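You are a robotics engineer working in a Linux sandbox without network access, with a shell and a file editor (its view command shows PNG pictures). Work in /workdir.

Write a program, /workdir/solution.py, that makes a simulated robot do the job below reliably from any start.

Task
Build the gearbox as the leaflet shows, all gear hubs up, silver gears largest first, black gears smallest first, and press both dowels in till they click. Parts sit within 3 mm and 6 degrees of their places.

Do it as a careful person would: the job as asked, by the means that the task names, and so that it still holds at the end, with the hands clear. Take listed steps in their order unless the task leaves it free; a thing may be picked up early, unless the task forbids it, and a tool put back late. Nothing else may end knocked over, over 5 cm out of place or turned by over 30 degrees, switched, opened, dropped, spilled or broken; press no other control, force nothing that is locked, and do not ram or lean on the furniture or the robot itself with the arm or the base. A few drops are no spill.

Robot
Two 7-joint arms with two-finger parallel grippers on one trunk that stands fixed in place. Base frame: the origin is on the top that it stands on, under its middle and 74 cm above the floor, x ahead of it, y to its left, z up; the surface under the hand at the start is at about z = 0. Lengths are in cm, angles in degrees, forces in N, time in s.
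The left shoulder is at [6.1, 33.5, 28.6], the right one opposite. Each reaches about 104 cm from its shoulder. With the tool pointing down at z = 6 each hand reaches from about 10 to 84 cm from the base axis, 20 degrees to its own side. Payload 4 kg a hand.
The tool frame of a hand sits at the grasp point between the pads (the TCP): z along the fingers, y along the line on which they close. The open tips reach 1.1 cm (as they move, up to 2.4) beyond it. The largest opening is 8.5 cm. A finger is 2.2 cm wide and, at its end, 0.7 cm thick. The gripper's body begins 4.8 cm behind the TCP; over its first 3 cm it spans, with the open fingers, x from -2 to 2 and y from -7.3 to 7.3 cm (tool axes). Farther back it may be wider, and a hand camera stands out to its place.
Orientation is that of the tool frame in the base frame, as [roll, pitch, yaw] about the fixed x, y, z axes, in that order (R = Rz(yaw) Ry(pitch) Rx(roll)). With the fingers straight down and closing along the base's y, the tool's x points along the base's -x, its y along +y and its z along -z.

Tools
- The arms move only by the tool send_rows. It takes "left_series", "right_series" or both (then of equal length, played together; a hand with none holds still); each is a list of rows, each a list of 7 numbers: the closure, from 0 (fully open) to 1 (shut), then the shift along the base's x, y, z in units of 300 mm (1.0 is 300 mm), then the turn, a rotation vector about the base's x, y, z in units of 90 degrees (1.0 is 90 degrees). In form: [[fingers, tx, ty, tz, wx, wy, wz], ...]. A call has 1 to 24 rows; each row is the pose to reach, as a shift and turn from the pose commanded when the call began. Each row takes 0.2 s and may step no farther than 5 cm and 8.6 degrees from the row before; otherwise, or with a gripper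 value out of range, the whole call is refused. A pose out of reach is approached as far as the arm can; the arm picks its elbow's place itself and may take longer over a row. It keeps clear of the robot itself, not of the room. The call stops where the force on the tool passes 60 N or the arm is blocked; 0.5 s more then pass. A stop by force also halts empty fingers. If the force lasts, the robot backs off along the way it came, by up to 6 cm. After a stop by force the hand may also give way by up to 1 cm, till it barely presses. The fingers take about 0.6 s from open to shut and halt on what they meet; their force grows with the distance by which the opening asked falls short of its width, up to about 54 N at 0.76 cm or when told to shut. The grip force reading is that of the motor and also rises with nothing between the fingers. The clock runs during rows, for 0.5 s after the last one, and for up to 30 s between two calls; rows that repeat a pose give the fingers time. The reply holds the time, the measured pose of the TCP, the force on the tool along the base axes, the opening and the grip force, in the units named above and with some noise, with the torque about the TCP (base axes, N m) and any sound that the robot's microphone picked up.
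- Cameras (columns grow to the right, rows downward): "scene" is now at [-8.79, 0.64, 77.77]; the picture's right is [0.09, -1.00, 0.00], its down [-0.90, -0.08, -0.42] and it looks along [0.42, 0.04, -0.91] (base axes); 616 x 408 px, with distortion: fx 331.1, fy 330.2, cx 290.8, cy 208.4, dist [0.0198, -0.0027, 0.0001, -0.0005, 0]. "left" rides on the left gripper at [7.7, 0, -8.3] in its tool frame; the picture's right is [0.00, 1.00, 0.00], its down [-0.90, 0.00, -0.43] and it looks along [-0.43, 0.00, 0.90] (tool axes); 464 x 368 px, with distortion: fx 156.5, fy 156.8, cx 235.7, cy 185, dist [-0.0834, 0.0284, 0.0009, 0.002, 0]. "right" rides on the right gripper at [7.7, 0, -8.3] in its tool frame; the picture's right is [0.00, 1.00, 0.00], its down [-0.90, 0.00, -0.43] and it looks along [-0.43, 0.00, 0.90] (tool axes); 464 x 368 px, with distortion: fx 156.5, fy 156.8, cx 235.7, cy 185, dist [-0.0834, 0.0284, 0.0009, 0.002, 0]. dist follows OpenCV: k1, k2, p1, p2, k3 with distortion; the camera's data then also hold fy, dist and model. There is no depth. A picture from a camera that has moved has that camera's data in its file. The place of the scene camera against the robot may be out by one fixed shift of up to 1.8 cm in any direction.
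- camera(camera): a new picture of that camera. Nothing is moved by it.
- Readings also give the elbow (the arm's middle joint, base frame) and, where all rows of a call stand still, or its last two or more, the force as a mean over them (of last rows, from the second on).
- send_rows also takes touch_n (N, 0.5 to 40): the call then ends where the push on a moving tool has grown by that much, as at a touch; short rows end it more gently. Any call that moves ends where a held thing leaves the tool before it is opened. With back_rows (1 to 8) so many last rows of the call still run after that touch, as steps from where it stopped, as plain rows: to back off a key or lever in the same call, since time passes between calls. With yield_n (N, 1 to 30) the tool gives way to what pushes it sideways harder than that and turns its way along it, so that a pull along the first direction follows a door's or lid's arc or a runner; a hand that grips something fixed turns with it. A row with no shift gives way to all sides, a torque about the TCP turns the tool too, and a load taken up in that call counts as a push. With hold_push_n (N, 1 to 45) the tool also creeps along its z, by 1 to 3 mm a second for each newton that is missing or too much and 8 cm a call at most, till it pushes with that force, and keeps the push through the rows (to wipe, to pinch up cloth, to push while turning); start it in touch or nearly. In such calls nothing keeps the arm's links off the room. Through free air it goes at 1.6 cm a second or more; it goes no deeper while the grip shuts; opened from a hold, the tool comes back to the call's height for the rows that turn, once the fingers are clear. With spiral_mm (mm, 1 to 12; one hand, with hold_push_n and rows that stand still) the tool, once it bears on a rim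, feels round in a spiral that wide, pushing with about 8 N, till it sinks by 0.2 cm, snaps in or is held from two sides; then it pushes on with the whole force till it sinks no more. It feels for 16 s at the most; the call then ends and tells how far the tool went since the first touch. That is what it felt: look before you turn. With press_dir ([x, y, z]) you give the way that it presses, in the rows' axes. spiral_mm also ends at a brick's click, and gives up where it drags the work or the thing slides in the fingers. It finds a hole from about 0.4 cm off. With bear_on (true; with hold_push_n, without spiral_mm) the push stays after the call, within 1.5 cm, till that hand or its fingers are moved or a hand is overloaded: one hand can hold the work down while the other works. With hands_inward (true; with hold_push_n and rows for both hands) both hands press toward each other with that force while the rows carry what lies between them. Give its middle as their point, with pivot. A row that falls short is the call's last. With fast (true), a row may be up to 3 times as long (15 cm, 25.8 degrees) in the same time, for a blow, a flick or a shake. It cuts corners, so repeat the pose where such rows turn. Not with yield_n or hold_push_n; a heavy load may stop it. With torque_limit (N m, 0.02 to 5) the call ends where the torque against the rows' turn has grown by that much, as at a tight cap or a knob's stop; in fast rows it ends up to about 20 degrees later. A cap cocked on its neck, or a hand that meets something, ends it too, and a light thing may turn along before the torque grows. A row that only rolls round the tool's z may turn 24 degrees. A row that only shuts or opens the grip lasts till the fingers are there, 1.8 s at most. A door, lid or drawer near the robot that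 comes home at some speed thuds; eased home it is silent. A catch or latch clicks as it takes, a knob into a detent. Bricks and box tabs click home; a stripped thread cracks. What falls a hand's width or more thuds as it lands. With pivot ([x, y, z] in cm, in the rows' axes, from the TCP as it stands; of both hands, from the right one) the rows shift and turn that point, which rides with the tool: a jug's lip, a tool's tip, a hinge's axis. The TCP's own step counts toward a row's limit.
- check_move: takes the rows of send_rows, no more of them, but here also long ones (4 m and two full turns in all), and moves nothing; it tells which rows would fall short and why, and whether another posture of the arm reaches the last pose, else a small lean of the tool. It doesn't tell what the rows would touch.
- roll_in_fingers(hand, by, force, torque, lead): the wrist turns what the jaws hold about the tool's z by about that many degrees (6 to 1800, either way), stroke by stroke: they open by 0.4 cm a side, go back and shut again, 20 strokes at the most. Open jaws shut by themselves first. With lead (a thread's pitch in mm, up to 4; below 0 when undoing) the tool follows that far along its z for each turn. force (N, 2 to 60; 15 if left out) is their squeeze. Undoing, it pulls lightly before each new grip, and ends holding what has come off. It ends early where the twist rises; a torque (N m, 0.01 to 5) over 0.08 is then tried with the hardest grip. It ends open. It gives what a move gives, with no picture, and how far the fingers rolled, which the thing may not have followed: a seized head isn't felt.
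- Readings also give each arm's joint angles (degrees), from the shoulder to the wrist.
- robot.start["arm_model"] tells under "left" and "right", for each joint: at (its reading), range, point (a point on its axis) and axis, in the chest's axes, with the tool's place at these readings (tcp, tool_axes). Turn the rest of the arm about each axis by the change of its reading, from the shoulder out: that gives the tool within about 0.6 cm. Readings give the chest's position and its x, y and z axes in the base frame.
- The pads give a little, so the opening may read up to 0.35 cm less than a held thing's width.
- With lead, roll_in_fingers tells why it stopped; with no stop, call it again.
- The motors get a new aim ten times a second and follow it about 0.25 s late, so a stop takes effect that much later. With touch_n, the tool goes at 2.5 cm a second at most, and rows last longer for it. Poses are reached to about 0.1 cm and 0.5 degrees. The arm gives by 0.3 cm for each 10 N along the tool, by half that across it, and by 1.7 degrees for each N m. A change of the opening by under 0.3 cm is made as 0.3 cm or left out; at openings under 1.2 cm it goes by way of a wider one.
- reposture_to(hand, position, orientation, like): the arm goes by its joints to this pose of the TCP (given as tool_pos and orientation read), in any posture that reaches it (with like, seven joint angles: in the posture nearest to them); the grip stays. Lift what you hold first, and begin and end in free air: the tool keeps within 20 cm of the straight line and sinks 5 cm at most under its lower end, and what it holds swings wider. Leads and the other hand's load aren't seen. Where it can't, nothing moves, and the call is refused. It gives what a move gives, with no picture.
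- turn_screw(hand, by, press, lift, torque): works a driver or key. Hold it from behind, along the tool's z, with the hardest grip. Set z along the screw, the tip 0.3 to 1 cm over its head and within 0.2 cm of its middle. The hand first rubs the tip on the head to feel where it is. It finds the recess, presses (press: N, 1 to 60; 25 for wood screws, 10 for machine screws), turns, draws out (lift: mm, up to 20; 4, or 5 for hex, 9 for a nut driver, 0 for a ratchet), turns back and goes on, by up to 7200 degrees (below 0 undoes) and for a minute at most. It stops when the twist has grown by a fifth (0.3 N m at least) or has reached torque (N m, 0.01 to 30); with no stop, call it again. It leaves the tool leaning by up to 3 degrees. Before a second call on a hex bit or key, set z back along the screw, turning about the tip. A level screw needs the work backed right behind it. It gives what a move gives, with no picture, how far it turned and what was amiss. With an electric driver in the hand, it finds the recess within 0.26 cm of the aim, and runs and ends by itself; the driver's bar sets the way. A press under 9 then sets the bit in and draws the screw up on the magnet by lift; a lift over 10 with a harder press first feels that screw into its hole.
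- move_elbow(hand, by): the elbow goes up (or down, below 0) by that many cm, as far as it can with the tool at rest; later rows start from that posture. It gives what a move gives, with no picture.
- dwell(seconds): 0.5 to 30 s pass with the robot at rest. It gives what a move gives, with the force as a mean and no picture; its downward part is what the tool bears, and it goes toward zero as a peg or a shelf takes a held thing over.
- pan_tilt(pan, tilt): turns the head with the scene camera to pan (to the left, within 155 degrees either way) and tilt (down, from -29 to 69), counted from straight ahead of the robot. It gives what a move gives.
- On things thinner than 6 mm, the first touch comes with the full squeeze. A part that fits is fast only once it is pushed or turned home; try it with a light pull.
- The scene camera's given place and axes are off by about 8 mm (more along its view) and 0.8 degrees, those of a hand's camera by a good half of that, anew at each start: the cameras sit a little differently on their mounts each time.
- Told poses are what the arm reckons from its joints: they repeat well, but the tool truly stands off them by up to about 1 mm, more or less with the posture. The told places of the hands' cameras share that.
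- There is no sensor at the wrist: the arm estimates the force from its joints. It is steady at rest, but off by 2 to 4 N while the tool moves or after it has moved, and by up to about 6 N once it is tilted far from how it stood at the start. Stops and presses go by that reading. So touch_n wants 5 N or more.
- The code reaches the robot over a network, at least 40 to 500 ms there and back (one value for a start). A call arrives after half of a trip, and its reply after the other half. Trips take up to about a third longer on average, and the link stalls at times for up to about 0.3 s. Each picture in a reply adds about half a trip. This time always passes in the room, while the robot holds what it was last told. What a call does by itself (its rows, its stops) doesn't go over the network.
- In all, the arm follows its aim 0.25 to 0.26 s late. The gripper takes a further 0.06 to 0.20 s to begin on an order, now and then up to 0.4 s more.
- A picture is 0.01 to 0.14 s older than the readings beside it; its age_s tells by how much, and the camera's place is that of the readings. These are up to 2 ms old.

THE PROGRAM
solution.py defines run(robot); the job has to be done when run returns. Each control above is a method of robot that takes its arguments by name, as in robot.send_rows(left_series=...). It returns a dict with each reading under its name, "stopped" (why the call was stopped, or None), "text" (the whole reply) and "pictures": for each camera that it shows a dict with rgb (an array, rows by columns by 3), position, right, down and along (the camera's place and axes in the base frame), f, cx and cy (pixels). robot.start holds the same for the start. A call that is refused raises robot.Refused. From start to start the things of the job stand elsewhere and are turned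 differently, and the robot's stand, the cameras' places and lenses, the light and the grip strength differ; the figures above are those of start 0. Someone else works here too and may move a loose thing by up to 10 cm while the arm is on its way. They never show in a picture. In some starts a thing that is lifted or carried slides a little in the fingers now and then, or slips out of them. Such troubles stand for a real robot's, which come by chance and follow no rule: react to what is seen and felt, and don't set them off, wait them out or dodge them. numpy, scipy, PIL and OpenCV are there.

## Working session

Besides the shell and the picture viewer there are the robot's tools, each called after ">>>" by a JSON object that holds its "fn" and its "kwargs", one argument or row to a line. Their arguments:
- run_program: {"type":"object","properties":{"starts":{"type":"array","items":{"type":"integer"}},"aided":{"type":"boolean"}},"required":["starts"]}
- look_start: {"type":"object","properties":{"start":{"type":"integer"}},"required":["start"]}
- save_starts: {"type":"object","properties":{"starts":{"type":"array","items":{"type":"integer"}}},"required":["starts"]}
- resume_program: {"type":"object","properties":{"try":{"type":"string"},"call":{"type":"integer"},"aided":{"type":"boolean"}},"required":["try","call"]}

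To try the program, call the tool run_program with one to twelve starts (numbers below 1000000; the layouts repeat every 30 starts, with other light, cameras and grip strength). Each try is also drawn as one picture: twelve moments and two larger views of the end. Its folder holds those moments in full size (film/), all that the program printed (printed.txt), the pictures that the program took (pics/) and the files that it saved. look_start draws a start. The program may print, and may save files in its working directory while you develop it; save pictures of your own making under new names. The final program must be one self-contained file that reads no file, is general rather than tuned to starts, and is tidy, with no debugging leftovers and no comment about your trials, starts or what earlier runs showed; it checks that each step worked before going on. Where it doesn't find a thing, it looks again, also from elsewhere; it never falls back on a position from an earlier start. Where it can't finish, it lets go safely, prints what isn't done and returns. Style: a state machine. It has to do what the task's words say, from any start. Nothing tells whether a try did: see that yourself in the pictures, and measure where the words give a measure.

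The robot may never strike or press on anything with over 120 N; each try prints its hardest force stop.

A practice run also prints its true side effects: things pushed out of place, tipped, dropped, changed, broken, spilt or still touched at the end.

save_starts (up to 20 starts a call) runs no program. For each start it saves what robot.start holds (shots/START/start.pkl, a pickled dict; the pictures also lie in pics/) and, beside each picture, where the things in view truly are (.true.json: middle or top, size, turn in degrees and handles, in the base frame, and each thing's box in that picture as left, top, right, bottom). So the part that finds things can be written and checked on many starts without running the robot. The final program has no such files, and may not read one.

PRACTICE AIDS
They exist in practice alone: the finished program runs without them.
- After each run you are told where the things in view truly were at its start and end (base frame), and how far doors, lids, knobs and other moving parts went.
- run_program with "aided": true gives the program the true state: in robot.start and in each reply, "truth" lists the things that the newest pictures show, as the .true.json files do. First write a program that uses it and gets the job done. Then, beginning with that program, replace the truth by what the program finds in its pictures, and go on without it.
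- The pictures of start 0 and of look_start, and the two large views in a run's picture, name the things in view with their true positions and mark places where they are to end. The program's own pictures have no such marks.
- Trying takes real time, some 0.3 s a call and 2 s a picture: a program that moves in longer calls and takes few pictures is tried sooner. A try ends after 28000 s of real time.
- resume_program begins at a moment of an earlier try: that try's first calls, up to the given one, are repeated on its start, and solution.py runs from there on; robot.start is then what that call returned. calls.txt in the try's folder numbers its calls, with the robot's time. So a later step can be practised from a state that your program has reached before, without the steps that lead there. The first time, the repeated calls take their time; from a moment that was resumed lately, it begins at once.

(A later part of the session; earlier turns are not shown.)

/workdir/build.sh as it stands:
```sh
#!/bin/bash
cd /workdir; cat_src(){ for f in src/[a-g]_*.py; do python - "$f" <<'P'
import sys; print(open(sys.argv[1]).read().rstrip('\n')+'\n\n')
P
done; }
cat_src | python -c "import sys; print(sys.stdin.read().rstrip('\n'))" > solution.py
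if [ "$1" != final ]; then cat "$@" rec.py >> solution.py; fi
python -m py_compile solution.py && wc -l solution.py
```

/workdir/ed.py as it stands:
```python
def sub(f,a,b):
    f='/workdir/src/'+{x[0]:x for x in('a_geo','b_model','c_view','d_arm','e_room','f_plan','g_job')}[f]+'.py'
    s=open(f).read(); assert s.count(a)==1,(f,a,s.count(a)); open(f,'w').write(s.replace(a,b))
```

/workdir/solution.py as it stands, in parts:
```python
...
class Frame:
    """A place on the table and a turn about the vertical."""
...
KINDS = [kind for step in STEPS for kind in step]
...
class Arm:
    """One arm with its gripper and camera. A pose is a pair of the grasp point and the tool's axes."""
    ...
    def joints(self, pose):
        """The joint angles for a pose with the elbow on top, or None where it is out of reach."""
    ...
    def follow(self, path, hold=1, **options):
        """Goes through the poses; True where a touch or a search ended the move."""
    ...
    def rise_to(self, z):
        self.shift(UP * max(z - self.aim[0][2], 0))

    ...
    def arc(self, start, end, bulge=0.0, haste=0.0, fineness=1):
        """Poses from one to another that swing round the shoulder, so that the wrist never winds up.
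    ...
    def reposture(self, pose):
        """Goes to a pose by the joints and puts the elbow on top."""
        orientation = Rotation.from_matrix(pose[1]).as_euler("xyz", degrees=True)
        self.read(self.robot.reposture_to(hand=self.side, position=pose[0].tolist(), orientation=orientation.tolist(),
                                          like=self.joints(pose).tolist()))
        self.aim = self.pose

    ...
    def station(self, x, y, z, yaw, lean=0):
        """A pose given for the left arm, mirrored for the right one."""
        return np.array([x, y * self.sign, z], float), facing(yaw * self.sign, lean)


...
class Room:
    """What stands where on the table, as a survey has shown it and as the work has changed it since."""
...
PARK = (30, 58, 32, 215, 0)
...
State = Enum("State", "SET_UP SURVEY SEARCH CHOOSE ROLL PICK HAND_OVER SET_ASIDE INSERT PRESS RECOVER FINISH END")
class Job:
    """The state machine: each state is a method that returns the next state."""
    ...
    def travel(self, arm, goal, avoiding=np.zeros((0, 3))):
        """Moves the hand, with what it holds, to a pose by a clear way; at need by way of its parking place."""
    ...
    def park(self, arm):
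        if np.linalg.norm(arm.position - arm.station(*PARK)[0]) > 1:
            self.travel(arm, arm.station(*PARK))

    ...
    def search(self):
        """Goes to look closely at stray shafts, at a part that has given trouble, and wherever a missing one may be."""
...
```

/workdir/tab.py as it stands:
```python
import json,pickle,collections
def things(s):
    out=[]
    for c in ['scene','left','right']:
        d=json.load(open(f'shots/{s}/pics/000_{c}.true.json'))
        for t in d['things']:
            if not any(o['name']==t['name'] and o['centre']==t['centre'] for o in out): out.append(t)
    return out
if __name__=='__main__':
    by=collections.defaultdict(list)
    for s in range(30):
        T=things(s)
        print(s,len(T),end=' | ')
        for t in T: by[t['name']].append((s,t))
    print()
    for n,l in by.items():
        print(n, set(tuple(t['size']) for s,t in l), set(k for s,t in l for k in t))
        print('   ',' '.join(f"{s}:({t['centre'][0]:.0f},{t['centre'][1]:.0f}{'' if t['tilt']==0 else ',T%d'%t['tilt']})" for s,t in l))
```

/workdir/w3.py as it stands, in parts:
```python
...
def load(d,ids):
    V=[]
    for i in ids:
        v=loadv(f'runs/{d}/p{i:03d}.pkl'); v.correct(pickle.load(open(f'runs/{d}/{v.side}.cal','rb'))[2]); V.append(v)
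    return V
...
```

>>> {"fn": "resume_program", "kwargs": {
  "try": "060_start250",
  "call": 285
}}

```text
start 250: the program crashed; ended at 702 s after 2 calls; force stops 0; side effects: gb lay2 is still touched; picture: runs/061_start250/film.png
truly, at the start (base frame, cm): black mainshaft middle [43.5, -8.7, 6.7], turned -94.0 degrees; silver layshaft middle [43.2, -13.7, 6.0], turned -94.0 degrees; short kick spindle middle [28.5, -23.8, 3.8], turned -103.0 degrees; largest silver gear middle [14.1, 7.1, 0.8], turned -103.0 degrees; large silver gear middle [51.7, 31.3, 0.8], turned -125.0 degrees; medium silver gear middle [13.4, 21.6, 0.8], turned 89.0 degrees; small silver gear middle [42.6, 12.1, 0.8], turned 89.0 degrees; small black gear middle [14.5, -9.5, 0.8], turned 169.0 degrees; medium black gear middle [37.0, 27.5, 0.8], turned 175.0 degrees; large black gear middle [35.4, 38.9, 0.8], turned 75.0 degrees; kick pinion middle [47.3, -34.8, 0.8], turned 106.0 degrees; kick ratchet middle [1.1, -25.6, 0.5], turned -25.0 degrees; sealed bearing middle [42.6, 6.3, 0.5], turned -8.0 degrees; sealed bearing middle [13.3, -24.7, 0.5], turned 102.0 degrees; hollow dowel middle [31.1, -37.6, 0.6], turned -125.0 degrees; hollow dowel middle [42.2, -4.9, 0.6], turned -59.0 degrees
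truly, at the end (base frame, cm): black mainshaft middle [28.5, 1.4, 8.3], turned -19.0 degrees; silver layshaft middle [28.5, -2.8, 7.6], turned -78.0 degrees; short kick spindle middle [26.9, -7.3, 6.1], turned -84.0 degrees; largest silver gear middle [28.5, -2.8, 5.3], turned -103.0 degrees; large silver gear middle [39.5, 3.9, 9.1], turned 169.0 degrees; medium silver gear middle [13.4, 21.6, 0.8], turned 89.0 degrees; small silver gear middle [42.6, 12.1, 0.8], turned 89.0 degrees; small black gear middle [28.5, 1.4, 6.9], turned -174.0 degrees; medium black gear middle [37.0, 27.5, 0.8], turned 175.0 degrees; large black gear middle [35.4, 38.9, 0.8], turned 75.0 degrees; kick pinion middle [26.9, -7.3, 5.3], turned -119.0 degrees; kick ratchet middle [26.9, -7.3, 6.6], turned 141.0 degrees; sealed bearing middle [42.6, 6.3, 0.5], turned -8.0 degrees; sealed bearing middle [13.3, -24.7, 0.5], turned 102.0 degrees; hollow dowel middle [31.1, -37.6, 0.6], turned -125.0 degrees; hollow dowel middle [42.2, -4.9, 0.6], turned -59.0 degrees
start 699.6 [39.52, 4.0, 10.62] [179.4, -0.1, -80.8] [175.3, -66.0, 94.0, 105.0, 67.1, 80.1, -16.6] [44.2, 34.9, 46.19] 4.87 None time: 699.6 | left_tool_pos: [39.52, 4.0, 10.62] | left_orientation: [179.4, -0.1, -80.8] | left_ft_force: [0.3, 1.0, -1.7] | left_moment: [-0.02, 0.1, -0.04] | left_finger_gap: 4.87 | left_grasp_force: 57.2 | left_joint angles: [175.3, -66.0, 94.0, 105.0, 67.1, 80.1, -16.6] | left_elbow: [44.2, 34.9, 46.19] | left hand out of reach, approached as far as the arm can: row 16 (row 16: joint 1 at its end (1 is at the 
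wanted [ 40.97357032  32.68869082   0.         102.9880219   -0.7470365
  44.63321336  40.35998178] 0.42101710085426075
elbow 701.0 [39.52, 3.99, 10.63] [179.4, -0.1, -80.8] [175.3, -65.2, 94.9, 105.0, 66.4, 79.1, -16.1] [43.9, 34.9, 46.81] 4.87 None time: 701.0 | left_tool_pos: [39.52, 3.99, 10.63] | left_orientation: [179.4, -0.1, -80.8] | left_ft_force: [0.4, 1.1, -0.7] | left_moment: [-0.03, 0.07, -0.06] | left_finger_gap: 4.87 | left_grasp_force: 57.2 | left_joint angles: [175.3, -65.2, 94.9, 105.0, 66.4, 79.1, -16.1] | left_elbow: [43.9, 34.9, 46.81] | left hand out of reach, approached as far as the arm can: row 1 | right_tool_pos: [29.95, -57.99, 31.97] | r
Traceback (most recent call last):
  File "solution.py", line 2151, in run
    a.reposture(a.pose); print(a.angles, a.position, a.gap, a.text[:300])
    ~~~~~~~~~~~^^^^^^^^
  File "solution.py", line 800, in reposture
    self.read(self.robot.reposture_to(hand=self.side, position=pose[0].tolist(), orientation=orientation.tolist(),
              ~~~~~~~~~~~~~~~~~~~~~~~^^^^^^^^^^^^^^^^^^^^^^^^^^^^^^^^^^^^^^^^^^^^^^^^^^^^^^^^^^^^^^^^^^^^^^^^^^^^^
Refused: it found no way there; nothing moved
```

```bash
cd /workdir && cp final_v2.py solution.py
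```

```text
(no output)
```

```bash
cd /workdir && cmp solution.py final_v2.py && echo same; python - <<'P'
import glob,re,collections
H=collections.Counter(); rows=[]
for m in sorted(glob.glob('runs/0[3-5]*/moves.txt')):
    prev={}
    for l in open(m):
        g=re.search(r'\] ([lr]) (send|move|repo) .* j \[([^]]*)\]',l)
        if not g: continue
        j=list(map(int,g[3].split(','))); H[min(abs(j[2])//15*15,120)]+=1
        if g[2]=='move' or abs(j[2])>55: rows.append((m[5:-10],l.split()[0],l.split()[2],g[1],g[2],prev.get(g[1]),j))
        prev[g[1]]=j
print(sorted(H.items()))
mv=[r for r in rows if r[4]=='move']
print(len(mv),'move_elbow calls; |j3| after:',sorted(collections.Counter(abs(r[6][2])//10*10 for r in mv).items()))
for r in [r for r in rows if abs(r[6][2])>60][:45]: print(r[0],r[1],r[2],r[3],r[4],r[5] and r[5][:3],r[6][:3])
P
cat runs/061_start250/printed.txt | head -3 | cut -c1-900
```

```text
same
[(0, 9495), (15, 7183), (30, 3615), (45, 1235), (60, 718), (75, 69), (90, 10), (120, 5)]
856 move_elbow calls; |j3| after: [(0, 46), (10, 158), (20, 157), (30, 202), (40, 175), (50, 69), (60, 46), (70, 3)]
030_start126 1 set_up l send None [124, -32, 73]
030_start126 14 set_up.look_from l send [8, 40, -57] [4, 53, -72]
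030_start126 16 set_up.look_from l send [4, 53, -72] [2, 33, -66]
030_start126 18 set_up.tour l send [2, 33, -66] [2, 33, -66]
030_start126 19 set_up.tour l send [2, 33, -66] [2, 33, -66]
030_start126 49 set_up.look_from r send [9, 41, -57] [6, 54, -72]
030_start126 51 set_up.look_from r send [6, 54, -72] [4, 33, -64]
030_start126 53 set_up.tour r send [4, 33, -64] [4, 33, -64]
030_start126 54 set_up.tour r send [4, 33, -64] [4, 33, -64]
030_start126 144 pick.park.travel r send [64, 20, 24] [9, 11, 66]
030_start126 145 pick.park.travel r send [9, 11, 66] [12, 9, 68]
030_start126 165 pick r send [12, 9, 68] [12, 9, 68]
030_start126 166 pick.travel r move [12, 9, 68] [12, 9, 68]
030_start126 197 pick.park.travel r send [4, 18, 58] [10, 8, 65]
030_start126 227 pick r send [10, 8, 65] [10, 8, 65]
030_start126 228 pick.travel r move [10, 8, 65] [10, 8, 65]
030_start130 1 set_up l send None [38, 21, 69]
030_start130 14 set_up.look_from l send [10, 37, -59] [6, 51, -75]
030_start130 16 set_up.look_from l send [6, 51, -75] [2, 29, -70]
030_start130 18 set_up.tour l send [2, 29, -70] [2, 29, -70]
030_start130 19 set_up.tour l send [2, 29, -70] [2, 29, -70]
030_start130 49 set_up.look_from r send [12, 38, -60] [7, 51, -75]
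030_start130 51 set_up.look_from r send [7, 51, -75] [4, 29, -69]
030_start130 53 set_up.tour r send [4, 29, -69] [4, 29, -69]
030_start130 54 set_up.tour r send [4, 29, -69] [4, 29, -69]
030_start130 193 survey.tour.look_from l send [5, 7, 49] [-37, 26, 62]
030_start130 226 survey.tour.look_from r send [131, -31, 10] [126, 22, 63]
030_start130 228 survey.tour.look_from r send [126, 22, 63] [113, 33, 85]
030_start130 230 survey.tour.look_from r send [113, 33, 85] [74, 36, 72]
030_start130 232 survey.tour.look_from r send [74, 36, 72] [150, 34, 136]
030_start130 234 survey.tour.look_from r send [150, 34, 136] [112, 13, 96]
030_start130 238 survey.tour.look_from r send [26, 26, 52] [67, 20, 85]
030_start130 240 survey.tour.look_from r send [67, 20, 85] [30, 19, 87]
030_start130 242 survey.tour.look_from r send [30, 19, 87] [-30, 35, 78]
030_start130 244 survey.tour r send [-30, 35, 78] [21, 16, 86]
030_start130 268 search.look_around r send [21, 16, 86] [21, 16, 86]
030_start130 277 survey.tour.look_from r send [131, -31, 10] [127, 22, 65]
030_start130 279 survey.tour.look_from r send [127, 22, 65] [114, 33, 86]
030_start130 281 survey.tour.look_from r send [114, 33, 86] [74, 37, 74]
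030_start130 283 survey.tour.look_from r send [74, 37, 74] [150, 35, 136]
030_start130 285 survey.tour.look_from r send [150, 35, 136] [112, 16, 98]
030_start130 289 survey.tour.look_from r send [26, 26, 52] [67, 20, 86]
030_start130 291 survey.tour.look_from r send [67, 20, 86] [30, 18, 87]
030_start130 293 survey.tour.look_from r send [30, 18, 87] [-30, 35, 78]
030_start130 295 survey.tour r send [-30, 35, 78] [21, 16, 86]
start 699.6 [39.52, 4.0, 10.62] [179.4, -0.1, -80.8] [175.3, -66.0, 94.0, 105.0, 67.1, 80.1, -16.6] [44.2, 34.9, 46.19] 4.87 None time: 699.6 | left_tool_pos: [39.52, 4.0, 10.62] | left_orientation: [179.4, -0.1, -80.8] | left_ft_force: [0.3, 1.0, -1.7] | left_moment: [-0.02, 0.1, -0.04] | left_finger_gap: 4.87 | left_grasp_force: 57.2 | left_joint angles: [175.3, -66.0, 94.0, 105.0, 67.1, 80.1, -16.6] | left_elbow: [44.2, 34.9, 46.19] | left hand out of reach, approached as far as the arm can: row 16 (row 16: joint 1 at its end (1 is at the 
wanted [ 40.97357032  32.68869082   0.         102.9880219   -0.7470365
  44.63321336  40.35998178] 0.42101710085426075
```

```bash
cd /workdir && cat > diag.py <<'P'
def run(robot):
    arms = [Arm(robot, 'left'), Arm(robot, 'right')]; a = arms[0]; a.other = arms[1]; arms[1].other = a
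    a.closure = 1.0
    def show(tag): print(tag, a.position, a.angles, np.round(a.joints(a.pose)), a.gap)
    def attempt(tag, f):
        try: f(); show(tag)
        except (Mishap, robot.Refused) as e: show(tag + ' FAILED ' + str(e))
    show('start')
    attempt('rise', lambda: a.rise_to(22))
    attempt('to park by rows', lambda: a.follow(a.arc(a.aim, a.station(*PARK))))
    attempt('reposture in place', lambda: a.reposture(a.station(*PARK)))
    attempt('rise', lambda: a.rise_to(36))
    attempt('reposture', lambda: a.reposture(a.station(*PARK)))
    attempt('to case', lambda: a.follow(a.arc(a.aim, a.station(39.5, 4, 22, -80))))
P
cat final_v2.py diag.py > solution.py
```

```text
(no output)
```

>>> {"fn": "resume_program", "kwargs": {
  "try": "060_start250",
  "call": 285
}}

```text
start 250: the program ran to its end; ended at 722 s after 6 calls; force stops 0; side effects: gb lay2 is still touched; picture: runs/062_start250/film.png
truly, at the start (base frame, cm): black mainshaft middle [43.5, -8.7, 6.7], turned -94.0 degrees; silver layshaft middle [43.2, -13.7, 6.0], turned -94.0 degrees; short kick spindle middle [28.5, -23.8, 3.8], turned -103.0 degrees; largest silver gear middle [14.1, 7.1, 0.8], turned -103.0 degrees; large silver gear middle [51.7, 31.3, 0.8], turned -125.0 degrees; medium silver gear middle [13.4, 21.6, 0.8], turned 89.0 degrees; small silver gear middle [42.6, 12.1, 0.8], turned 89.0 degrees; small black gear middle [14.5, -9.5, 0.8], turned 169.0 degrees; medium black gear middle [37.0, 27.5, 0.8], turned 175.0 degrees; large black gear middle [35.4, 38.9, 0.8], turned 75.0 degrees; kick pinion middle [47.3, -34.8, 0.8], turned 106.0 degrees; kick ratchet middle [1.1, -25.6, 0.5], turned -25.0 degrees; sealed bearing middle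 [42.6, 6.3, 0.5], turned -8.0 degrees; sealed bearing middle [13.3, -24.7, 0.5], turned 102.0 degrees; hollow dowel middle [31.1, -37.6, 0.6], turned -125.0 degrees; hollow dowel middle [42.2, -4.9, 0.6], turned -59.0 degrees
truly, at the end (base frame, cm): black mainshaft middle [28.5, 1.4, 8.3], turned -19.0 degrees; silver layshaft middle [28.5, -2.8, 7.6], turned -78.0 degrees; short kick spindle middle [26.9, -7.3, 6.1], turned -84.0 degrees; largest silver gear middle [28.5, -2.8, 5.3], turned -103.0 degrees; large silver gear middle [39.5, 4.0, 20.5], turned -10.0 degrees; medium silver gear middle [13.4, 21.6, 0.8], turned 89.0 degrees; small silver gear middle [42.6, 12.1, 0.8], turned 89.0 degrees; small black gear middle [28.5, 1.4, 6.9], turned -174.0 degrees; medium black gear middle [37.0, 27.5, 0.8], turned 175.0 degrees; large black gear middle [35.4, 38.9, 0.8], turned 75.0 degrees; kick pinion middle [26.9, -7.3, 5.3], turned -119.0 degrees; kick ratchet middle [26.9, -7.3, 6.6], turned 141.0 degrees; sealed bearing middle [42.6, 6.3, 0.5], turned -8.0 degrees; sealed bearing middle [13.3, -24.7, 0.5], turned 102.0 degrees; hollow dowel middle [31.1, -37.6, 0.6], turned -125.0 degrees; hollow dowel middle [42.2, -4.9, 0.6], turned -59.0 degrees
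start [39.52  4.   10.62] [175.3, -66.0, 94.0, 105.0, 67.1, 80.1, -16.6] [ 41.  33.   0. 103.  -1.  45.  40.] 4.87
rise [39.5   3.95 22.07] [174.1, -57.0, 85.3, 95.6, 56.2, 90.6, -10.4] [41. 23.  0. 94. -1. 63. 40.] 4.87
to park by rows [29.95 57.98 32.06] [75.3, -46.2, 68.5, 99.9, 43.2, 98.3, -42.4] [-46.   5.   0.  99.   0.  76.  10.] 4.87
reposture in place [29.94 58.03 32.01] [-44.6, 5.4, 2.1, 98.4, -0.3, 76.0, 12.0] [-46.   5.   0.  99.  -0.  76.  11.] 4.87
rise [29.94 57.99 36.06] [-44.2, 4.4, 2.5, 92.1, -0.3, 83.3, 11.9] [-46.   4.   0.  93.  -0.  83.  11.] 4.87
reposture [29.99 58.02 31.92] [-44.1, 5.4, 2.6, 98.5, -0.3, 75.9, 12.0] [-46.   5.   0.  99.  -0.  76.  11.] 4.87
to case [39.55  3.98 22.11] [31.7, 23.5, -12.5, 93.9, 5.2, 63.0, -145.6] [  41.   23.    0.   94.   -0.   63. -141.] 4.87
```

```bash
cd /workdir && cp final_v2.py solution.py
```

```text
(no output)
```

```bash
cd /workdir && python - <<'P'
from ed import sub
sub('d', '''    def raise_elbow(self):
''', '''    def is_wound_up(self):
        """Whether the shoulder has turned so far from its usual angle that raising the elbow would turn it further."""
        usual = self.joints(self.pose)
        return usual is not None and abs(self.angles[0] - usual[0]) > 85

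    def raise_elbow(self):
''')
sub('g', '''    def look_from(self, arm, pose):
''', '''    def unwind(self):
        """Gives a wound-up arm its usual posture again, at its parking place."""
        for arm in filter(Arm.is_wound_up, self.arms):
            with suppress(Mishap, self.robot.Refused):
                self.park(arm)
                arm.reposture(arm.station(*PARK))

    def look_from(self, arm, pose):
''')
sub('g', '''        arms = sorted(self.arms, key=lambda arm: -np.linalg.norm(arm.position - arm.station(*PARK)[0]))
''', '''        self.unwind()
        arms = sorted(self.arms, key=lambda arm: -np.linalg.norm(arm.position - arm.station(*PARK)[0]))
''')
sub('g', '''            return State.FINISH
        if kind := next(filter(self.may_be_home, due), None):
''', '''            return State.FINISH
        self.unwind()
        if kind := next(filter(self.may_be_home, due), None):
''')
P
awk 'length>120' src/*.py; cat > wu.py <<'P'
from dev import *
import re,collections
class R: start={h+'_'+k:x for h in('left','right') for k,x in dict(tool_pos=[30,0,30],orientation=[180,0,0],ft_force=[0,0,0],finger_gap=0,**{'joint angles':[0]*7}).items()}
A={'l':Arm(R,'left'),'r':Arm(R,'right')}; H=collections.Counter(); big=collections.Counter()
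for m in sorted(glob.glob('runs/0[3-5]*/moves.txt')):
    for l in open(m):
        g=re.search(r'\] ([lr]) (send|move|repo) .*?\[([^]]*)\] \[([^]]*)\] F .* j \[([^]]*)\]',l)
        if not g: continue
        p,o,j=(np.array(eval(g[i])) for i in (3,4,5)); u=A[g[1]].joints((p,Rotation.from_euler('xyz',o,degrees=True).as_matrix()))
        if u is None: continue
        d=abs(j[0]-u[0]); H[int(min(d//10*10,120))]+=1
        if d>85: big[m[5:-10],l.split()[2]]+=1
print(sorted(H.items())); print(dict(big))
P
python wu.py; ./build.sh final && python -c "import solution" && cp solution.py final_v3.py; diff final_v2.py final_v3.py
```

```text
[(0, 9099), (10, 6502), (20, 3345), (30, 2016), (40, 973), (50, 336), (60, 44), (70, 1), (80, 4), (90, 5), (110, 2), (120, 1)]
{('030_start126', 'set_up'): 1, ('030_start130', 'survey.tour.look_from'): 5, ('032_start126', 'set_up'): 1, ('056_start100', 'set_up'): 1}
2155 solution.py
803a804,808
>     def is_wound_up(self):
>         """Whether the shoulder has turned so far from its usual angle that raising the elbow would turn it further."""
>         usual = self.joints(self.pose)
>         return usual is not None and abs(self.angles[0] - usual[0]) > 85
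> 
1662a1668,1674
>     def unwind(self):
>         """Gives a wound-up arm its usual posture again, at its parking place."""
>         for arm in filter(Arm.is_wound_up, self.arms):
>             with suppress(Mishap, self.robot.Refused):
>                 self.park(arm)
>                 arm.reposture(arm.station(*PARK))
> 
1716a1729
>         self.unwind()
1870a1884
>         self.unwind()
```

>>> {"fn": "run_program", "kwargs": {
  "starts": [250,251,252,253]
}}

```text
start 250: the program ran to its end; ended at 2082 s after 893 calls; force stops 0; side effects: none; picture: runs/063_start250/film.png
truly, at the start (base frame, cm): black mainshaft middle [43.5, -8.7, 6.7], turned -94.0 degrees; silver layshaft middle [43.2, -13.7, 6.0], turned -94.0 degrees; short kick spindle middle [28.5, -23.8, 3.8], turned -103.0 degrees; largest silver gear middle [14.1, 7.1, 0.8], turned -103.0 degrees; large silver gear middle [51.7, 31.3, 0.8], turned -125.0 degrees; medium silver gear middle [13.4, 21.6, 0.8], turned 89.0 degrees; small silver gear middle [42.6, 12.1, 0.8], turned 89.0 degrees; small black gear middle [14.5, -9.5, 0.8], turned 169.0 degrees; medium black gear middle [37.0, 27.5, 0.8], turned 175.0 degrees; large black gear middle [35.4, 38.9, 0.8], turned 75.0 degrees; kick pinion middle [47.3, -34.8, 0.8], turned 106.0 degrees; kick ratchet middle [1.1, -25.6, 0.5], turned -25.0 degrees; sealed bearing middle [42.6, 6.3, 0.5], turned -8.0 degrees; sealed bearing middle [13.3, -24.7, 0.5], turned 102.0 degrees; hollow dowel middle [31.1, -37.6, 0.6], turned -125.0 degrees; hollow dowel middle [42.2, -4.9, 0.6], turned -59.0 degrees
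truly, at the end (base frame, cm): black mainshaft middle [28.5, 1.4, 8.3], turned -47.0 degrees; silver layshaft middle [28.5, -2.8, 7.6], turned -55.0 degrees; short kick spindle middle [26.9, -7.3, 6.1], turned -88.0 degrees; largest silver gear middle [28.5, -2.8, 5.3], turned -98.0 degrees; large silver gear middle [28.5, -2.8, 6.9], turned 148.0 degrees; medium silver gear middle [28.5, -2.8, 8.5], turned 74.0 degrees; small silver gear middle [28.5, -2.8, 10.1], turned 118.0 degrees; small black gear middle [28.5, 1.4, 6.9], turned -176.0 degrees; medium black gear middle [28.5, 1.4, 8.5], turned 115.0 degrees; large black gear middle [28.5, 1.4, 10.1], turned -42.0 degrees; kick pinion middle [26.9, -7.3, 5.3], turned -119.0 degrees; kick ratchet middle [26.9, -7.3, 6.6], turned 140.0 degrees; sealed bearing middle [28.5, 1.4, 11.4], turned -72.0 degrees; sealed bearing middle [28.5, -2.8, 11.4], turned -18.0 degrees; hollow dowel middle [31.3, -8.1, 6.4], turned -88.0 degrees; hollow dowel middle [23.4, 5.1, 6.5], turned -15.0 degrees
INSERT black mainshaft: it slipped out of the fingers
INSERT sealed bearing: it slipped out of the fingers
INSERT hollow dowel: it slipped out of the fingers
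INSERT hollow dowel: it slipped out of the fingers
INSERT hollow dowel: it slipped out of the fingers
The gearbox is built.

start 251: the program ran to its end; ended at 924 s after 466 calls; force stops 0; side effects: none; picture: runs/063_start251/film.png
truly, at the start (base frame, cm): black mainshaft middle [42.8, -17.4, 6.7], turned -92.0 degrees; silver layshaft middle [42.5, -22.4, 6.0], turned -92.0 degrees; short kick spindle middle [30.3, -24.5, 3.8], turned 25.0 degrees; largest silver gear middle [12.1, 11.2, 0.8], turned 10.0 degrees; large silver gear middle [24.8, 45.3, 0.8], turned 72.0 degrees; medium silver gear middle [45.2, 20.9, 0.8], turned 106.0 degrees; small silver gear middle [32.2, 39.5, 0.8], turned 139.0 degrees; small black gear middle [49.6, 41.8, 0.8], turned 76.0 degrees; medium black gear middle [14.7, 22.9, 0.8], turned 122.0 degrees; large black gear middle [45.2, 33.4, 0.8], turned 89.0 degrees; kick pinion middle [24.8, -27.2, 0.8], turned -44.0 degrees; kick ratchet middle [25.2, -15.9, 0.5], turned -166.0 degrees; sealed bearing middle [46.8, -4.4, 0.5], turned -22.0 degrees; sealed bearing middle [10.2, -10.1, 0.5], turned 150.0 degrees; hollow dowel middle [26.5, -10.6, 0.6], turned -99.0 degrees; hollow dowel middle [48.6, -16.7, 0.6], turned 21.0 degrees
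truly, at the end (base frame, cm): black mainshaft middle [33.5, 6.4, 8.3], turned -17.0 degrees; silver layshaft middle [33.5, 2.2, 7.6], turned -33.0 degrees; short kick spindle middle [31.9, -2.3, 6.1], turned 24.0 degrees; largest silver gear middle [33.5, 2.2, 5.3], turned -52.0 degrees; large silver gear middle [33.5, 2.2, 6.9], turned -48.0 degrees; medium silver gear middle [33.5, 2.2, 8.5], turned 46.0 degrees; small silver gear middle [33.5, 2.2, 10.1], turned 33.0 degrees; small black gear middle [33.5, 6.4, 6.9], turned 77.0 degrees; medium black gear middle [33.5, 6.4, 8.5], turned -87.0 degrees; large black gear middle [33.5, 6.4, 10.1], turned 104.0 degrees; kick pinion middle [31.9, -2.3, 5.3], turned -44.0 degrees; kick ratchet middle [31.9, -2.3, 6.6], turned -136.0 degrees; sealed bearing middle [33.5, 6.4, 11.4], turned -67.0 degrees; sealed bearing middle [33.5, 2.2, 11.4], turned -136.0 degrees; hollow dowel middle [28.4, 10.1, 6.4], turned -46.0 degrees; hollow dowel middle [36.3, -3.1, 6.4], turned -135.0 degrees
INSERT black mainshaft: it goes in by 1.92 cm only
The gearbox is built.

start 252: the program ran to its end; ended at 1120 s after 547 calls; force stops 0; side effects: none; picture: runs/063_start252/film.png
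truly, at the start (base frame, cm): black mainshaft middle [40.1, -16.2, 6.7], turned -83.0 degrees; silver layshaft middle [40.7, -21.2, 6.0], turned -83.0 degrees; short kick spindle middle [10.3, -18.6, 3.8], turned -136.0 degrees; largest silver gear middle [27.9, 30.8, 0.8], turned 161.0 degrees; large silver gear middle [42.3, 9.4, 0.8], turned -9.0 degrees; medium silver gear middle [11.4, 17.7, 0.8], turned -20.0 degrees; small silver gear middle [42.8, 16.3, 0.8], turned 128.0 degrees; small black gear middle [39.7, 0.7, 0.8], turned -38.0 degrees; medium black gear middle [39.6, 49.5, 0.8], turned -96.0 degrees; large black gear middle [52.3, 34.6, 0.8], turned 132.0 degrees; kick pinion middle [17.1, 1.5, 0.8], turned -148.0 degrees; kick ratchet middle [28.3, -15.4, 0.5], turned -119.0 degrees; sealed bearing middle [28.8, -23.9, 0.5], turned -124.0 degrees; sealed bearing middle [20.4, -38.9, 0.5], turned -179.0 degrees; hollow dowel middle [15.1, -28.5, 0.6], turned 79.0 degrees; hollow dowel middle [19.8, -30.8, 0.6], turned 103.0 degrees
truly, at the end (base frame, cm): black mainshaft middle [28.5, 6.4, 8.3], turned -15.0 degrees; silver layshaft middle [28.5, 2.2, 7.6], turned -83.0 degrees; short kick spindle middle [26.9, -2.3, 6.1], turned -165.0 degrees; largest silver gear middle [28.5, 2.2, 5.3], turned 56.0 degrees; large silver gear middle [28.5, 2.2, 6.9], turned -55.0 degrees; medium silver gear middle [28.5, 2.2, 8.5], turned -50.0 degrees; small silver gear middle [28.5, 2.2, 10.1], turned 170.0 degrees; large black gear middle [28.5, 6.4, 10.1], turned -47.0 degrees; kick pinion middle [26.9, -2.3, 5.3], turned 62.0 degrees; kick ratchet middle [26.8, -2.3, 6.6], turned -103.0 degrees; sealed bearing middle [28.5, 2.2, 11.4], turned -110.0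 degrees; sealed bearing middle [28.5, 6.4, 11.4], turned 122.0 degrees; hollow dowel middle [23.4, 10.2, 6.5], turned 32.0 degrees; hollow dowel middle [31.2, -3.1, 6.5], turned -79.0 degrees; folded orange t-shirt middle [25.0, 85.8, 2.9], turned -89.0 degrees; light switch rocker middle [68.6, -60.0, 45.3], turned to 7.0 degrees (shut -7.0, open 7.0)
truly, parts that move: light switch rocker turns from -7 (shut) to 7 (open) degrees: 7 at the start, 7 to 7 on the way, 7 at the end
INSERT black mainshaft: it slipped out of the fingers
The gearbox is built.

start 253: the program ran to its end; ended at 1181 s after 494 calls; force stops 0; side effects: none; picture: runs/063_start253/film.png
truly, at the start (base frame, cm): black mainshaft middle [38.5, -25.0, 6.7], turned -90.0 degrees; silver layshaft middle [38.5, -30.0, 6.0], turned -90.0 degrees; short kick spindle middle [18.1, -33.8, 3.8], turned 88.0 degrees; largest silver gear middle [22.4, 32.9, 0.8], turned 72.0 degrees; large silver gear middle [0.3, 10.2, 0.8], turned -118.0 degrees; medium silver gear middle [42.1, -1.4, 0.8], turned -126.0 degrees; small silver gear middle [8.5, 8.6, 0.8], turned 32.0 degrees; small black gear middle [27.5, 21.2, 0.8], turned -135.0 degrees; medium black gear middle [14.6, 31.4, 0.8], turned 106.0 degrees; large black gear middle [40.1, 24.8, 0.8], turned 176.0 degrees; kick pinion middle [16.7, -26.2, 0.8], turned -175.0 degrees; kick ratchet middle [32.7, -32.5, 0.5], turned -92.0 degrees; sealed bearing middle [16.4, -15.7, 0.5], turned 141.0 degrees; sealed bearing middle [12.8, -3.1, 0.5], turned 101.0 degrees; hollow dowel middle [43.3, -26.9, 0.6], turned -28.0 degrees; hollow dowel middle [37.8, -21.8, 0.6], turned -107.0 degrees
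truly, at the end (base frame, cm): black mainshaft middle [28.5, -3.6, 8.3], turned 61.0 degrees; silver layshaft middle [28.5, -7.8, 7.6], turned -124.0 degrees; short kick spindle middle [26.9, -12.2, 6.1], turned 74.0 degrees; largest silver gear middle [28.5, -7.8, 5.3], turned -32.0 degrees; large silver gear middle [28.5, -7.8, 6.9], turned -134.0 degrees; medium silver gear middle [28.5, -7.8, 8.5], turned -66.0 degrees; small silver gear middle [28.5, -7.8, 10.1], turned 105.0 degrees; medium black gear middle [28.5, -3.6, 8.5], turned -164.0 degrees; large black gear middle [28.5, -3.6, 10.1], turned -78.0 degrees; kick pinion middle [26.9, -12.3, 5.3], turned 4.0 degrees; kick ratchet middle [26.9, -12.2, 6.6], turned -32.0 degrees; sealed bearing middle [28.5, -7.8, 11.4], turned 21.0 degrees; sealed bearing middle [28.5, -3.6, 11.4], turned 71.0 degrees; hollow dowel middle [23.4, 0.1, 6.4], turned -43.0 degrees; hollow dowel middle [31.3, -13.1, 6.4], turned 86.0 degrees; folded orange t-shirt middle [25.0, 75.8, 2.9], turned -89.0 degrees
The gearbox is built.
```

```bash
cd /workdir; grep -H reposture runs/063_*/calls.txt; python - <<'P'
import glob,pickle,re,os
for m in sorted(glob.glob('runs/0[3-5]*/moves.txt')):
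    d=os.path.dirname(m); L=[l for l in open(m) if '[hollow dowel]' in l]
    if not L: continue
    snaps=[(l.split()[0],l.split()[2],re.search(r'\[([^]]*)\] \[[^]]*\] F \[([^]]*)\]',l).groups()) for l in L if 'snap' in l or 'click' in l]
    zs=set()
    for f in sorted(glob.glob(d+'/p*.pkl'))[-4:]:
        r=pickle.load(open(f,'rb'))
        zs|={round(t['centre'][2],3) for t in r.get('truth') or [] if t['name']=='hollow dowel' and 6.2<t['centre'][2]<6.8}
    print(d[5:],len(snaps),[(a,b,c[1].split(',')[-1]) for a,b,c in snaps],zs)
P
```

```text
runs/063_start250/calls.txt:2 9.7 s reposture_to
runs/063_start250/calls.txt:4 18.6 s reposture_to
runs/063_start251/calls.txt:2 8.7 s reposture_to
runs/063_start251/calls.txt:4 16.7 s reposture_to
runs/063_start252/calls.txt:2 9.0 s reposture_to
runs/063_start252/calls.txt:4 17.6 s reposture_to
runs/063_start253/calls.txt:2 9.1 s reposture_to
runs/063_start253/calls.txt:4 18.6 s reposture_to
030_start126 2 [('390', 'press', ' 23.0'), ('442', 'press', ' 27.5')] {6.5}
030_start143 2 [('551', 'press', ' 27.8'), ('667', 'press', ' 24.1')] {6.4}
030_start148 1 [('640', 'press', ' 22.2')] {6.4}
032_start126 1 [('187', 'press', ' 24.7')] set()
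032_start143 1 [('393', 'press', ' 26.0')] set()
032_start149 1 [('169', 'press', ' 34.7')] set()
034_start143 1 [('160', 'press', ' 24.1')] set()
034_start148 0 [] set()
035_start160 0 [] set()
035_start163 2 [('375', 'press', ' 17.0'), ('440', 'press', ' 27.9')] {6.5}
035_start165 0 [] set()
035_start178 1 [('732', 'press', ' 18.8')] {6.4}
038_start160 2 [('584', 'press', ' 29.4'), ('639', 'press', ' 28.9')] {6.4}
038_start164 2 [('671', 'press', ' 22.8'), ('810', 'press', ' 27.7')] {6.4}
038_start165 2 [('559', 'press', ' 27.8'), ('614', 'press', ' 23.8')] {6.4}
039_start170 1 [('1011', 'press', ' 22.3')] {6.5}
039_start192 1 [('1047', 'press', ' 22.9')] {6.4}
047_start198 1 [('679', 'press', ' 23.7')] {6.4}
047_start205 2 [('733', 'press', ' 26.0'), ('918', 'press', ' 28.3')] {6.4}
047_start206 2 [('576', 'press', ' 27.1'), ('630', 'press', ' 35.8')] {6.4}
047_start208 2 [('440', 'press', ' 29.3'), ('520', 'press', ' 25.8')] {6.4}
047_start209 2 [('403', 'press', ' 23.9'), ('471', 'press', ' 40.8')] {6.4}
047_start214 2 [('428', 'press', ' 20.7'), ('495', 'press', ' 30.0')] {6.5}
048_start220 2 [('529', 'press', ' 23.2'), ('673', 'press', ' 21.3')] {6.5}
055_start223 2 [('783', 'press', ' 22.9'), ('1010', 'press', ' 28.5')] set()
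055_start231 2 [('785', 'press', ' 25.6'), ('841', 'press', ' 29.2')] {6.5}
056_start193 2 [('629', 'press', ' 24.0'), ('685', 'press', ' 34.0')] {6.4}
```

```bash
cd /workdir && for r in 030_start148 035_start178 039_start170 039_start192 047_start198; do echo "$r: $(grep -E 'Not fitted|is built' runs/$r/printed.txt)"; done; cat > diag.py <<'P'
def run(robot):
    job = Job(robot); a = job.arms[0]; a.closure = 1.0
    a.case = job.arms[1].case = Frame(np.array([28.5, -2.8, 0]), 0.0)
    job.room = Room([], a.case, KINDS[:7])
    def show(tag): print(tag, a.position, a.angles, [arm.is_wound_up() for arm in job.arms])
    show('start'); job.unwind(); show('unwound')
    job.travel(a, a.station(39.5, 4, 18, -80)); show('at the case')
P
cat final_v3.py diag.py > solution.py
```

```text
030_start148: Not fitted: hollow dowel (far boss)
035_start178: Not fitted: hollow dowel (far boss)
039_start170: Not fitted: hollow dowel (far boss)
039_start192: Not fitted: hollow dowel (far boss)
047_start198: Not fitted: hollow dowel (far boss)
```

>>> {"fn": "resume_program", "kwargs": {
  "try": "060_start250",
  "call": 285
}}

```text
start 250: the program ran to its end; ended at 725 s after 6 calls; force stops 0; side effects: gb lay2 is still touched; picture: runs/064_start250/film.png
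truly, at the start (base frame, cm): black mainshaft middle [43.5, -8.7, 6.7], turned -94.0 degrees; silver layshaft middle [43.2, -13.7, 6.0], turned -94.0 degrees; short kick spindle middle [28.5, -23.8, 3.8], turned -103.0 degrees; largest silver gear middle [14.1, 7.1, 0.8], turned -103.0 degrees; large silver gear middle [51.7, 31.3, 0.8], turned -125.0 degrees; medium silver gear middle [13.4, 21.6, 0.8], turned 89.0 degrees; small silver gear middle [42.6, 12.1, 0.8], turned 89.0 degrees; small black gear middle [14.5, -9.5, 0.8], turned 169.0 degrees; medium black gear middle [37.0, 27.5, 0.8], turned 175.0 degrees; large black gear middle [35.4, 38.9, 0.8], turned 75.0 degrees; kick pinion middle [47.3, -34.8, 0.8], turned 106.0 degrees; kick ratchet middle [1.1, -25.6, 0.5], turned -25.0 degrees; sealed bearing middle [42.6, 6.3, 0.5], turned -8.0 degrees; sealed bearing middle [13.3, -24.7, 0.5], turned 102.0 degrees; hollow dowel middle [31.1, -37.6, 0.6], turned -125.0 degrees; hollow dowel middle [42.2, -4.9, 0.6], turned -59.0 degrees
truly, at the end (base frame, cm): black mainshaft middle [28.5, 1.4, 8.3], turned -19.0 degrees; silver layshaft middle [28.5, -2.8, 7.6], turned -78.0 degrees; short kick spindle middle [26.9, -7.3, 6.1], turned -84.0 degrees; largest silver gear middle [28.5, -2.8, 5.3], turned -103.0 degrees; large silver gear middle [39.5, 4.0, 16.5], turned -12.0 degrees; medium silver gear middle [13.4, 21.6, 0.8], turned 89.0 degrees; small silver gear middle [42.6, 12.1, 0.8], turned 89.0 degrees; small black gear middle [28.5, 1.4, 6.9], turned -174.0 degrees; medium black gear middle [37.0, 27.5, 0.8], turned 175.0 degrees; large black gear middle [35.4, 38.9, 0.8], turned 75.0 degrees; kick pinion middle [26.9, -7.3, 5.3], turned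 -119.0 degrees; kick ratchet middle [26.9, -7.3, 6.6], turned 141.0 degrees; sealed bearing middle [42.6, 6.3, 0.5], turned -8.0 degrees; sealed bearing middle [13.3, -24.7, 0.5], turned 102.0 degrees; hollow dowel middle [31.1, -37.6, 0.6], turned -125.0 degrees; hollow dowel middle [42.2, -4.9, 0.6], turned -59.0 degrees
start [39.52  4.   10.62] [175.3, -66.0, 94.0, 105.0, 67.1, 80.1, -16.6] [np.True_, np.False_]
unwound [29.99 58.06 32.  ] [-41.5, 5.6, 5.6, 98.2, -0.7, 76.4, 12.3] [np.False_, np.False_]
at the case [39.53  3.97 17.97] [28.6, 27.3, -17.5, 97.4, 9.4, 57.1, -149.3] [np.False_, np.False_]
```

```bash
cd /workdir && cp final_v3.py solution.py
```

```text
(no output)
```

```bash
cd /workdir && cmp solution.py final_v3.py && echo same
```

```text
same
```

>>> {"fn": "run_program", "kwargs": {
  "starts": [254,255,256,257]
}}

```text
start 254: the program ran to its end; ended at 1818 s after 935 calls; force stops 0; side effects: none; picture: runs/065_start254/film.png
truly, at the start (base frame, cm): black mainshaft middle [38.5, -25.0, 6.7], turned -90.0 degrees; silver layshaft middle [38.5, -30.0, 6.0], turned -90.0 degrees; short kick spindle middle [41.9, -15.0, 3.8], turned -144.0 degrees; largest silver gear middle [21.5, 19.1, 0.8], turned -33.0 degrees; large silver gear middle [16.3, 42.4, 0.8], turned 78.0 degrees; medium silver gear middle [51.3, 29.6, 0.8], turned -15.0 degrees; small silver gear middle [43.2, 11.1, 0.8], turned 10.0 degrees; small black gear middle [43.8, -8.5, 0.8], turned -173.0 degrees; medium black gear middle [40.2, 20.3, 0.8], turned 104.0 degrees; large black gear middle [23.4, 30.1, 0.8], turned -116.0 degrees; kick pinion middle [27.9, -41.0, 0.8], turned -83.0 degrees; kick ratchet middle [26.9, -29.4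, 0.5], turned -51.0 degrees; sealed bearing middle [8.5, -4.4, 0.5], turned 38.0 degrees; sealed bearing middle [56.8, -41.8, 0.5], turned -41.0 degrees; hollow dowel middle [49.3, -31.7, 0.6], turned 144.0 degrees; hollow dowel middle [32.3, -33.4, 0.6], turned 40.0 degrees
truly, at the end (base frame, cm): black mainshaft middle [28.5, -3.6, 8.3], turned -15.0 degrees; silver layshaft middle [28.5, -7.8, 7.6], turned -114.0 degrees; short kick spindle middle [26.9, -12.3, 6.1], turned -140.0 degrees; largest silver gear middle [28.5, -7.8, 5.3], turned -123.0 degrees; large silver gear middle [28.5, -7.8, 6.9], turned 8.0 degrees; medium silver gear middle [28.5, -7.8, 8.5], turned -14.0 degrees; small silver gear middle [28.5, -7.8, 10.1], turned -35.0 degrees; small black gear middle [28.5, -3.6, 6.9], turned -37.0 degrees; medium black gear middle [28.6, -3.6, 8.5], turned 164.0 degrees; large black gear middle [28.5, -3.6, 10.1], turned 5.0 degrees; kick pinion middle [26.8, -12.3, 5.3], turned -1.0 degrees; kick ratchet middle [26.8, -12.3, 6.6], turned -141.0 degrees; sealed bearing middle [28.5, -3.6, 11.4], turned -22.0 degrees; sealed bearing middle [28.5, -7.8, 11.4], turned -67.0 degrees; hollow dowel middle [23.4, 0.1, 6.4], turned -86.0 degrees; hollow dowel middle [31.2, -13.1, 6.4], turned -102.0 degrees
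INSERT kick pinion: it slipped out of the fingers
INSERT large silver gear: no clear way for the left arm
SET_ASIDE large silver gear: it slipped out of the fingers
INSERT large silver gear: it slipped out of the fingers
INSERT sealed bearing: it slipped out of the fingers
INSERT sealed bearing: it slipped out of the fingers
INSERT sealed bearing: it slipped out of the fingers
The gearbox is built.

start 255: the program ran to its end; ended at 1103 s after 528 calls; force stops 0; side effects: none; picture: runs/065_start255/film.png
truly, at the start (base frame, cm): black mainshaft middle [48.1, -27.2, 6.7], turned -101.0 degrees; silver layshaft middle [47.2, -32.1, 6.0], turned -101.0 degrees; short kick spindle middle [37.5, -37.1, 3.8], turned 148.0 degrees; largest silver gear middle [48.2, 15.2, 0.8], turned -92.0 degrees; large silver gear middle [19.1, -4.9, 0.8], turned -86.0 degrees; medium silver gear middle [22.2, 29.9, 0.8], turned -40.0 degrees; small silver gear middle [48.5, 0.6, 0.8], turned -118.0 degrees; small black gear middle [29.8, 42.0, 0.8], turned -56.0 degrees; medium black gear middle [21.3, 16.0, 0.8], turned -76.0 degrees; large black gear middle [39.4, 21.5, 0.8], turned 149.0 degrees; kick pinion middle [16.3, -36.3, 0.8], turned 160.0 degrees; kick ratchet middle [36.4, -43.6, 0.5], turned -62.0 degrees; sealed bearing middle [25.2, -27.6, 0.5], turned 132.0 degrees; sealed bearing middle [46.3, -19.5, 0.5], turned -9.0 degrees; hollow dowel middle [24.0, -28.0, 1.6], turned 66.0 degrees; hollow dowel middle [25.4, -36.9, 0.6], turned 166.0 degrees
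truly, at the end (base frame, cm): black mainshaft middle [33.5, -3.6, 8.3], turned 5.0 degrees; silver layshaft middle [33.5, -7.8, 7.6], turned -116.0 degrees; short kick spindle middle [31.9, -12.2, 6.1], turned 94.0 degrees; largest silver gear middle [33.5, -7.8, 5.3], turned -77.0 degrees; large silver gear middle [33.5, -7.8, 6.9], turned -11.0 degrees; medium silver gear middle [33.5, -7.8, 8.5], turned -116.0 degrees; small silver gear middle [33.5, -7.8, 10.1], turned -58.0 degrees; small black gear middle [33.5, -3.6, 6.9], turned 20.0 degrees; medium black gear middle [33.5, -3.6, 8.5], turned 179.0 degrees; large black gear middle [33.5, -3.6, 10.1], turned -120.0 degrees; kick pinion middle [31.9, -12.2, 5.3], turned 110.0 degrees; kick ratchet middle [31.9, -12.2, 6.6], turned 28.0 degrees; sealed bearing middle [33.5, -7.8, 11.4], turned 27.0 degrees; sealed bearing middle [33.5, -3.6, 11.4], turned -159.0 degrees; hollow dowel middle [28.4, 0.2, 6.4], turned -166.0 degrees; hollow dowel middle [36.2, -13.1, 6.4], turned 164.0 degrees
The gearbox is built.

start 256: the program ran to its end; ended at 1105 s after 543 calls; force stops 0; side effects: none; picture: runs/065_start256/film.png
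truly, at the start (base frame, cm): black mainshaft middle [44.0, -19.9, 6.7], turned -86.0 degrees; silver layshaft middle [44.4, -24.9, 6.0], turned -86.0 degrees; short kick spindle middle [22.2, -15.6, 3.8], turned -46.0 degrees; largest silver gear middle [25.7, 34.9, 0.8], turned -92.0 degrees; large silver gear middle [36.4, 38.6, 0.8], turned 33.0 degrees; medium silver gear middle [16.5, -0.1, 0.8], turned -67.0 degrees; small silver gear middle [20.7, 8.1, 0.8], turned -132.0 degrees; small black gear middle [47.7, 15.4, 0.8], turned -76.0 degrees; medium black gear middle [15.2, 15.8, 0.8], turned 84.0 degrees; large black gear middle [39.7, 25.3, 0.8], turned 142.0 degrees; kick pinion middle [47.4, -7.8, 0.8], turned 147.0 degrees; kick ratchet middle [30.1, -42.9, 0.5], turned -120.0 degrees; sealed bearing middle [35.1, -23.8, 0.5], turned -65.0 degrees; sealed bearing middle [35.2, -17.8, 0.5], turned -166.0 degrees; hollow dowel middle [39.8, -22.6, 0.6], turned 67.0 degrees; hollow dowel middle [24.5, -25.2, 0.6], turned 30.0 degrees
truly, at the end (base frame, cm): black mainshaft middle [33.5, 1.4, 8.3], turned -11.0 degrees; silver layshaft middle [33.5, -2.8, 7.6], turned -25.0 degrees; short kick spindle middle [31.9, -7.2, 6.1], turned -61.0 degrees; largest silver gear middle [33.5, -2.8, 5.3], turned 163.0 degrees; large silver gear middle [33.5, -2.8, 6.9], turned -72.0 degrees; medium silver gear middle [33.5, -2.8, 8.5], turned -112.0 degrees; small silver gear middle [33.5, -2.8, 10.1], turned -12.0 degrees; small black gear middle [33.5, 1.4, 6.9], turned -74.0 degrees; medium black gear middle [33.5, 1.4, 8.5], turned -155.0 degrees; large black gear middle [33.5, 1.4, 10.1], turned -113.0 degrees; kick pinion middle [31.9, -7.2, 5.3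], turned -138.0 degrees; kick ratchet middle [31.9, -7.2, 6.6], turned -44.0 degrees; sealed bearing middle [33.5, -2.8, 11.4], turned -6.0 degrees; sealed bearing middle [33.5, 1.4, 11.4], turned -136.0 degrees; hollow dowel middle [36.3, -8.1, 6.4], turned -172.0 degrees; hollow dowel middle [28.4, 5.2, 6.4], turned -151.0 degrees
PICK small black gear: it is not where it was seen
The gearbox is built.

start 257: the program ran to its end; ended at 1461 s after 711 calls; force stops 0; side effects: none; picture: runs/065_start257/film.png
truly, at the start (base frame, cm): black mainshaft middle [43.5, -22.2, 6.7], turned -89.0 degrees; silver layshaft middle [43.6, -27.2, 6.0], turned -89.0 degrees; short kick spindle middle [38.1, -16.8, 3.8], turned 101.0 degrees; largest silver gear middle [23.8, 35.6, 0.8], turned -50.0 degrees; large silver gear middle [36.3, 31.8, 0.8], turned 50.0 degrees; medium silver gear middle [48.6, 14.4, 0.8], turned 144.0 degrees; small silver gear middle [31.5, 24.1, 0.8], turned -26.0 degrees; small black gear middle [19.8, 8.7, 0.8], turned 142.0 degrees; medium black gear middle [38.7, 41.8, 0.8], turned -15.0 degrees; large black gear middle [47.8, 23.0, 0.8], turned 105.0 degrees; kick pinion middle [28.9, -26.5, 0.8], turned -175.0 degrees; kick ratchet middle [61.6, -28.5, 0.5], turned -158.0 degrees; sealed bearing middle [45.6, -6.8, 0.5], turned -30.0 degrees; sealed bearing middle [52.2, -31.4, 0.5], turned 118.0 degrees; hollow dowel middle [17.6, -13.3, 0.6], turned -163.0 degrees; hollow dowel middle [36.1, -22.4, 0.6], turned 107.0 degrees
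truly, at the end (base frame, cm): black mainshaft middle [33.5, 1.4, 8.3], turned -15.0 degrees; silver layshaft middle [33.5, -2.8, 7.6], turned -30.0 degrees; short kick spindle middle [31.9, -7.2, 6.1], turned 85.0 degrees; largest silver gear middle [33.5, -2.8, 5.3], turned -154.0 degrees; large silver gear middle [33.5, -2.8, 6.9], turned -43.0 degrees; medium silver gear middle [33.5, -2.8, 8.5], turned 99.0 degrees; small silver gear middle [33.5, -2.8, 10.1], turned 94.0 degrees; small black gear middle [33.5, 1.4, 6.9], turned -98.0 degrees; medium black gear middle [33.5, 1.4, 8.5], turned -121.0 degrees; large black gear middle [33.5, 1.4, 10.1], turned 89.0 degrees; kick pinion middle [31.9, -7.2, 5.3], turned -30.0 degrees; kick ratchet middle [31.9, -7.2, 6.6], turned -8.0 degrees; sealed bearing middle [41.5, -0.7, 1.6], turned 65.0 degrees; sealed bearing middle [33.5, 1.4, 11.4], turned -152.0 degrees; hollow dowel middle [17.6, -13.3, 0.6], turned -163.0 degrees; hollow dowel middle [36.1, -22.4, 0.6], turned 107.0 degrees
INSERT kick pinion: it slipped out of the fingers
INSERT sealed bearing: it slipped out of the fingers
PRESS sealed bearing: it is not on its seat
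CHOOSE sealed bearing: it is not in sight
CHOOSE sealed bearing: it is not in sight
CHOOSE sealed bearing: it is not in sight
CHOOSE sealed bearing: it is not in sight
Not fitted: sealed bearing (lay), hollow dowel (near boss), hollow dowel (far boss)
```

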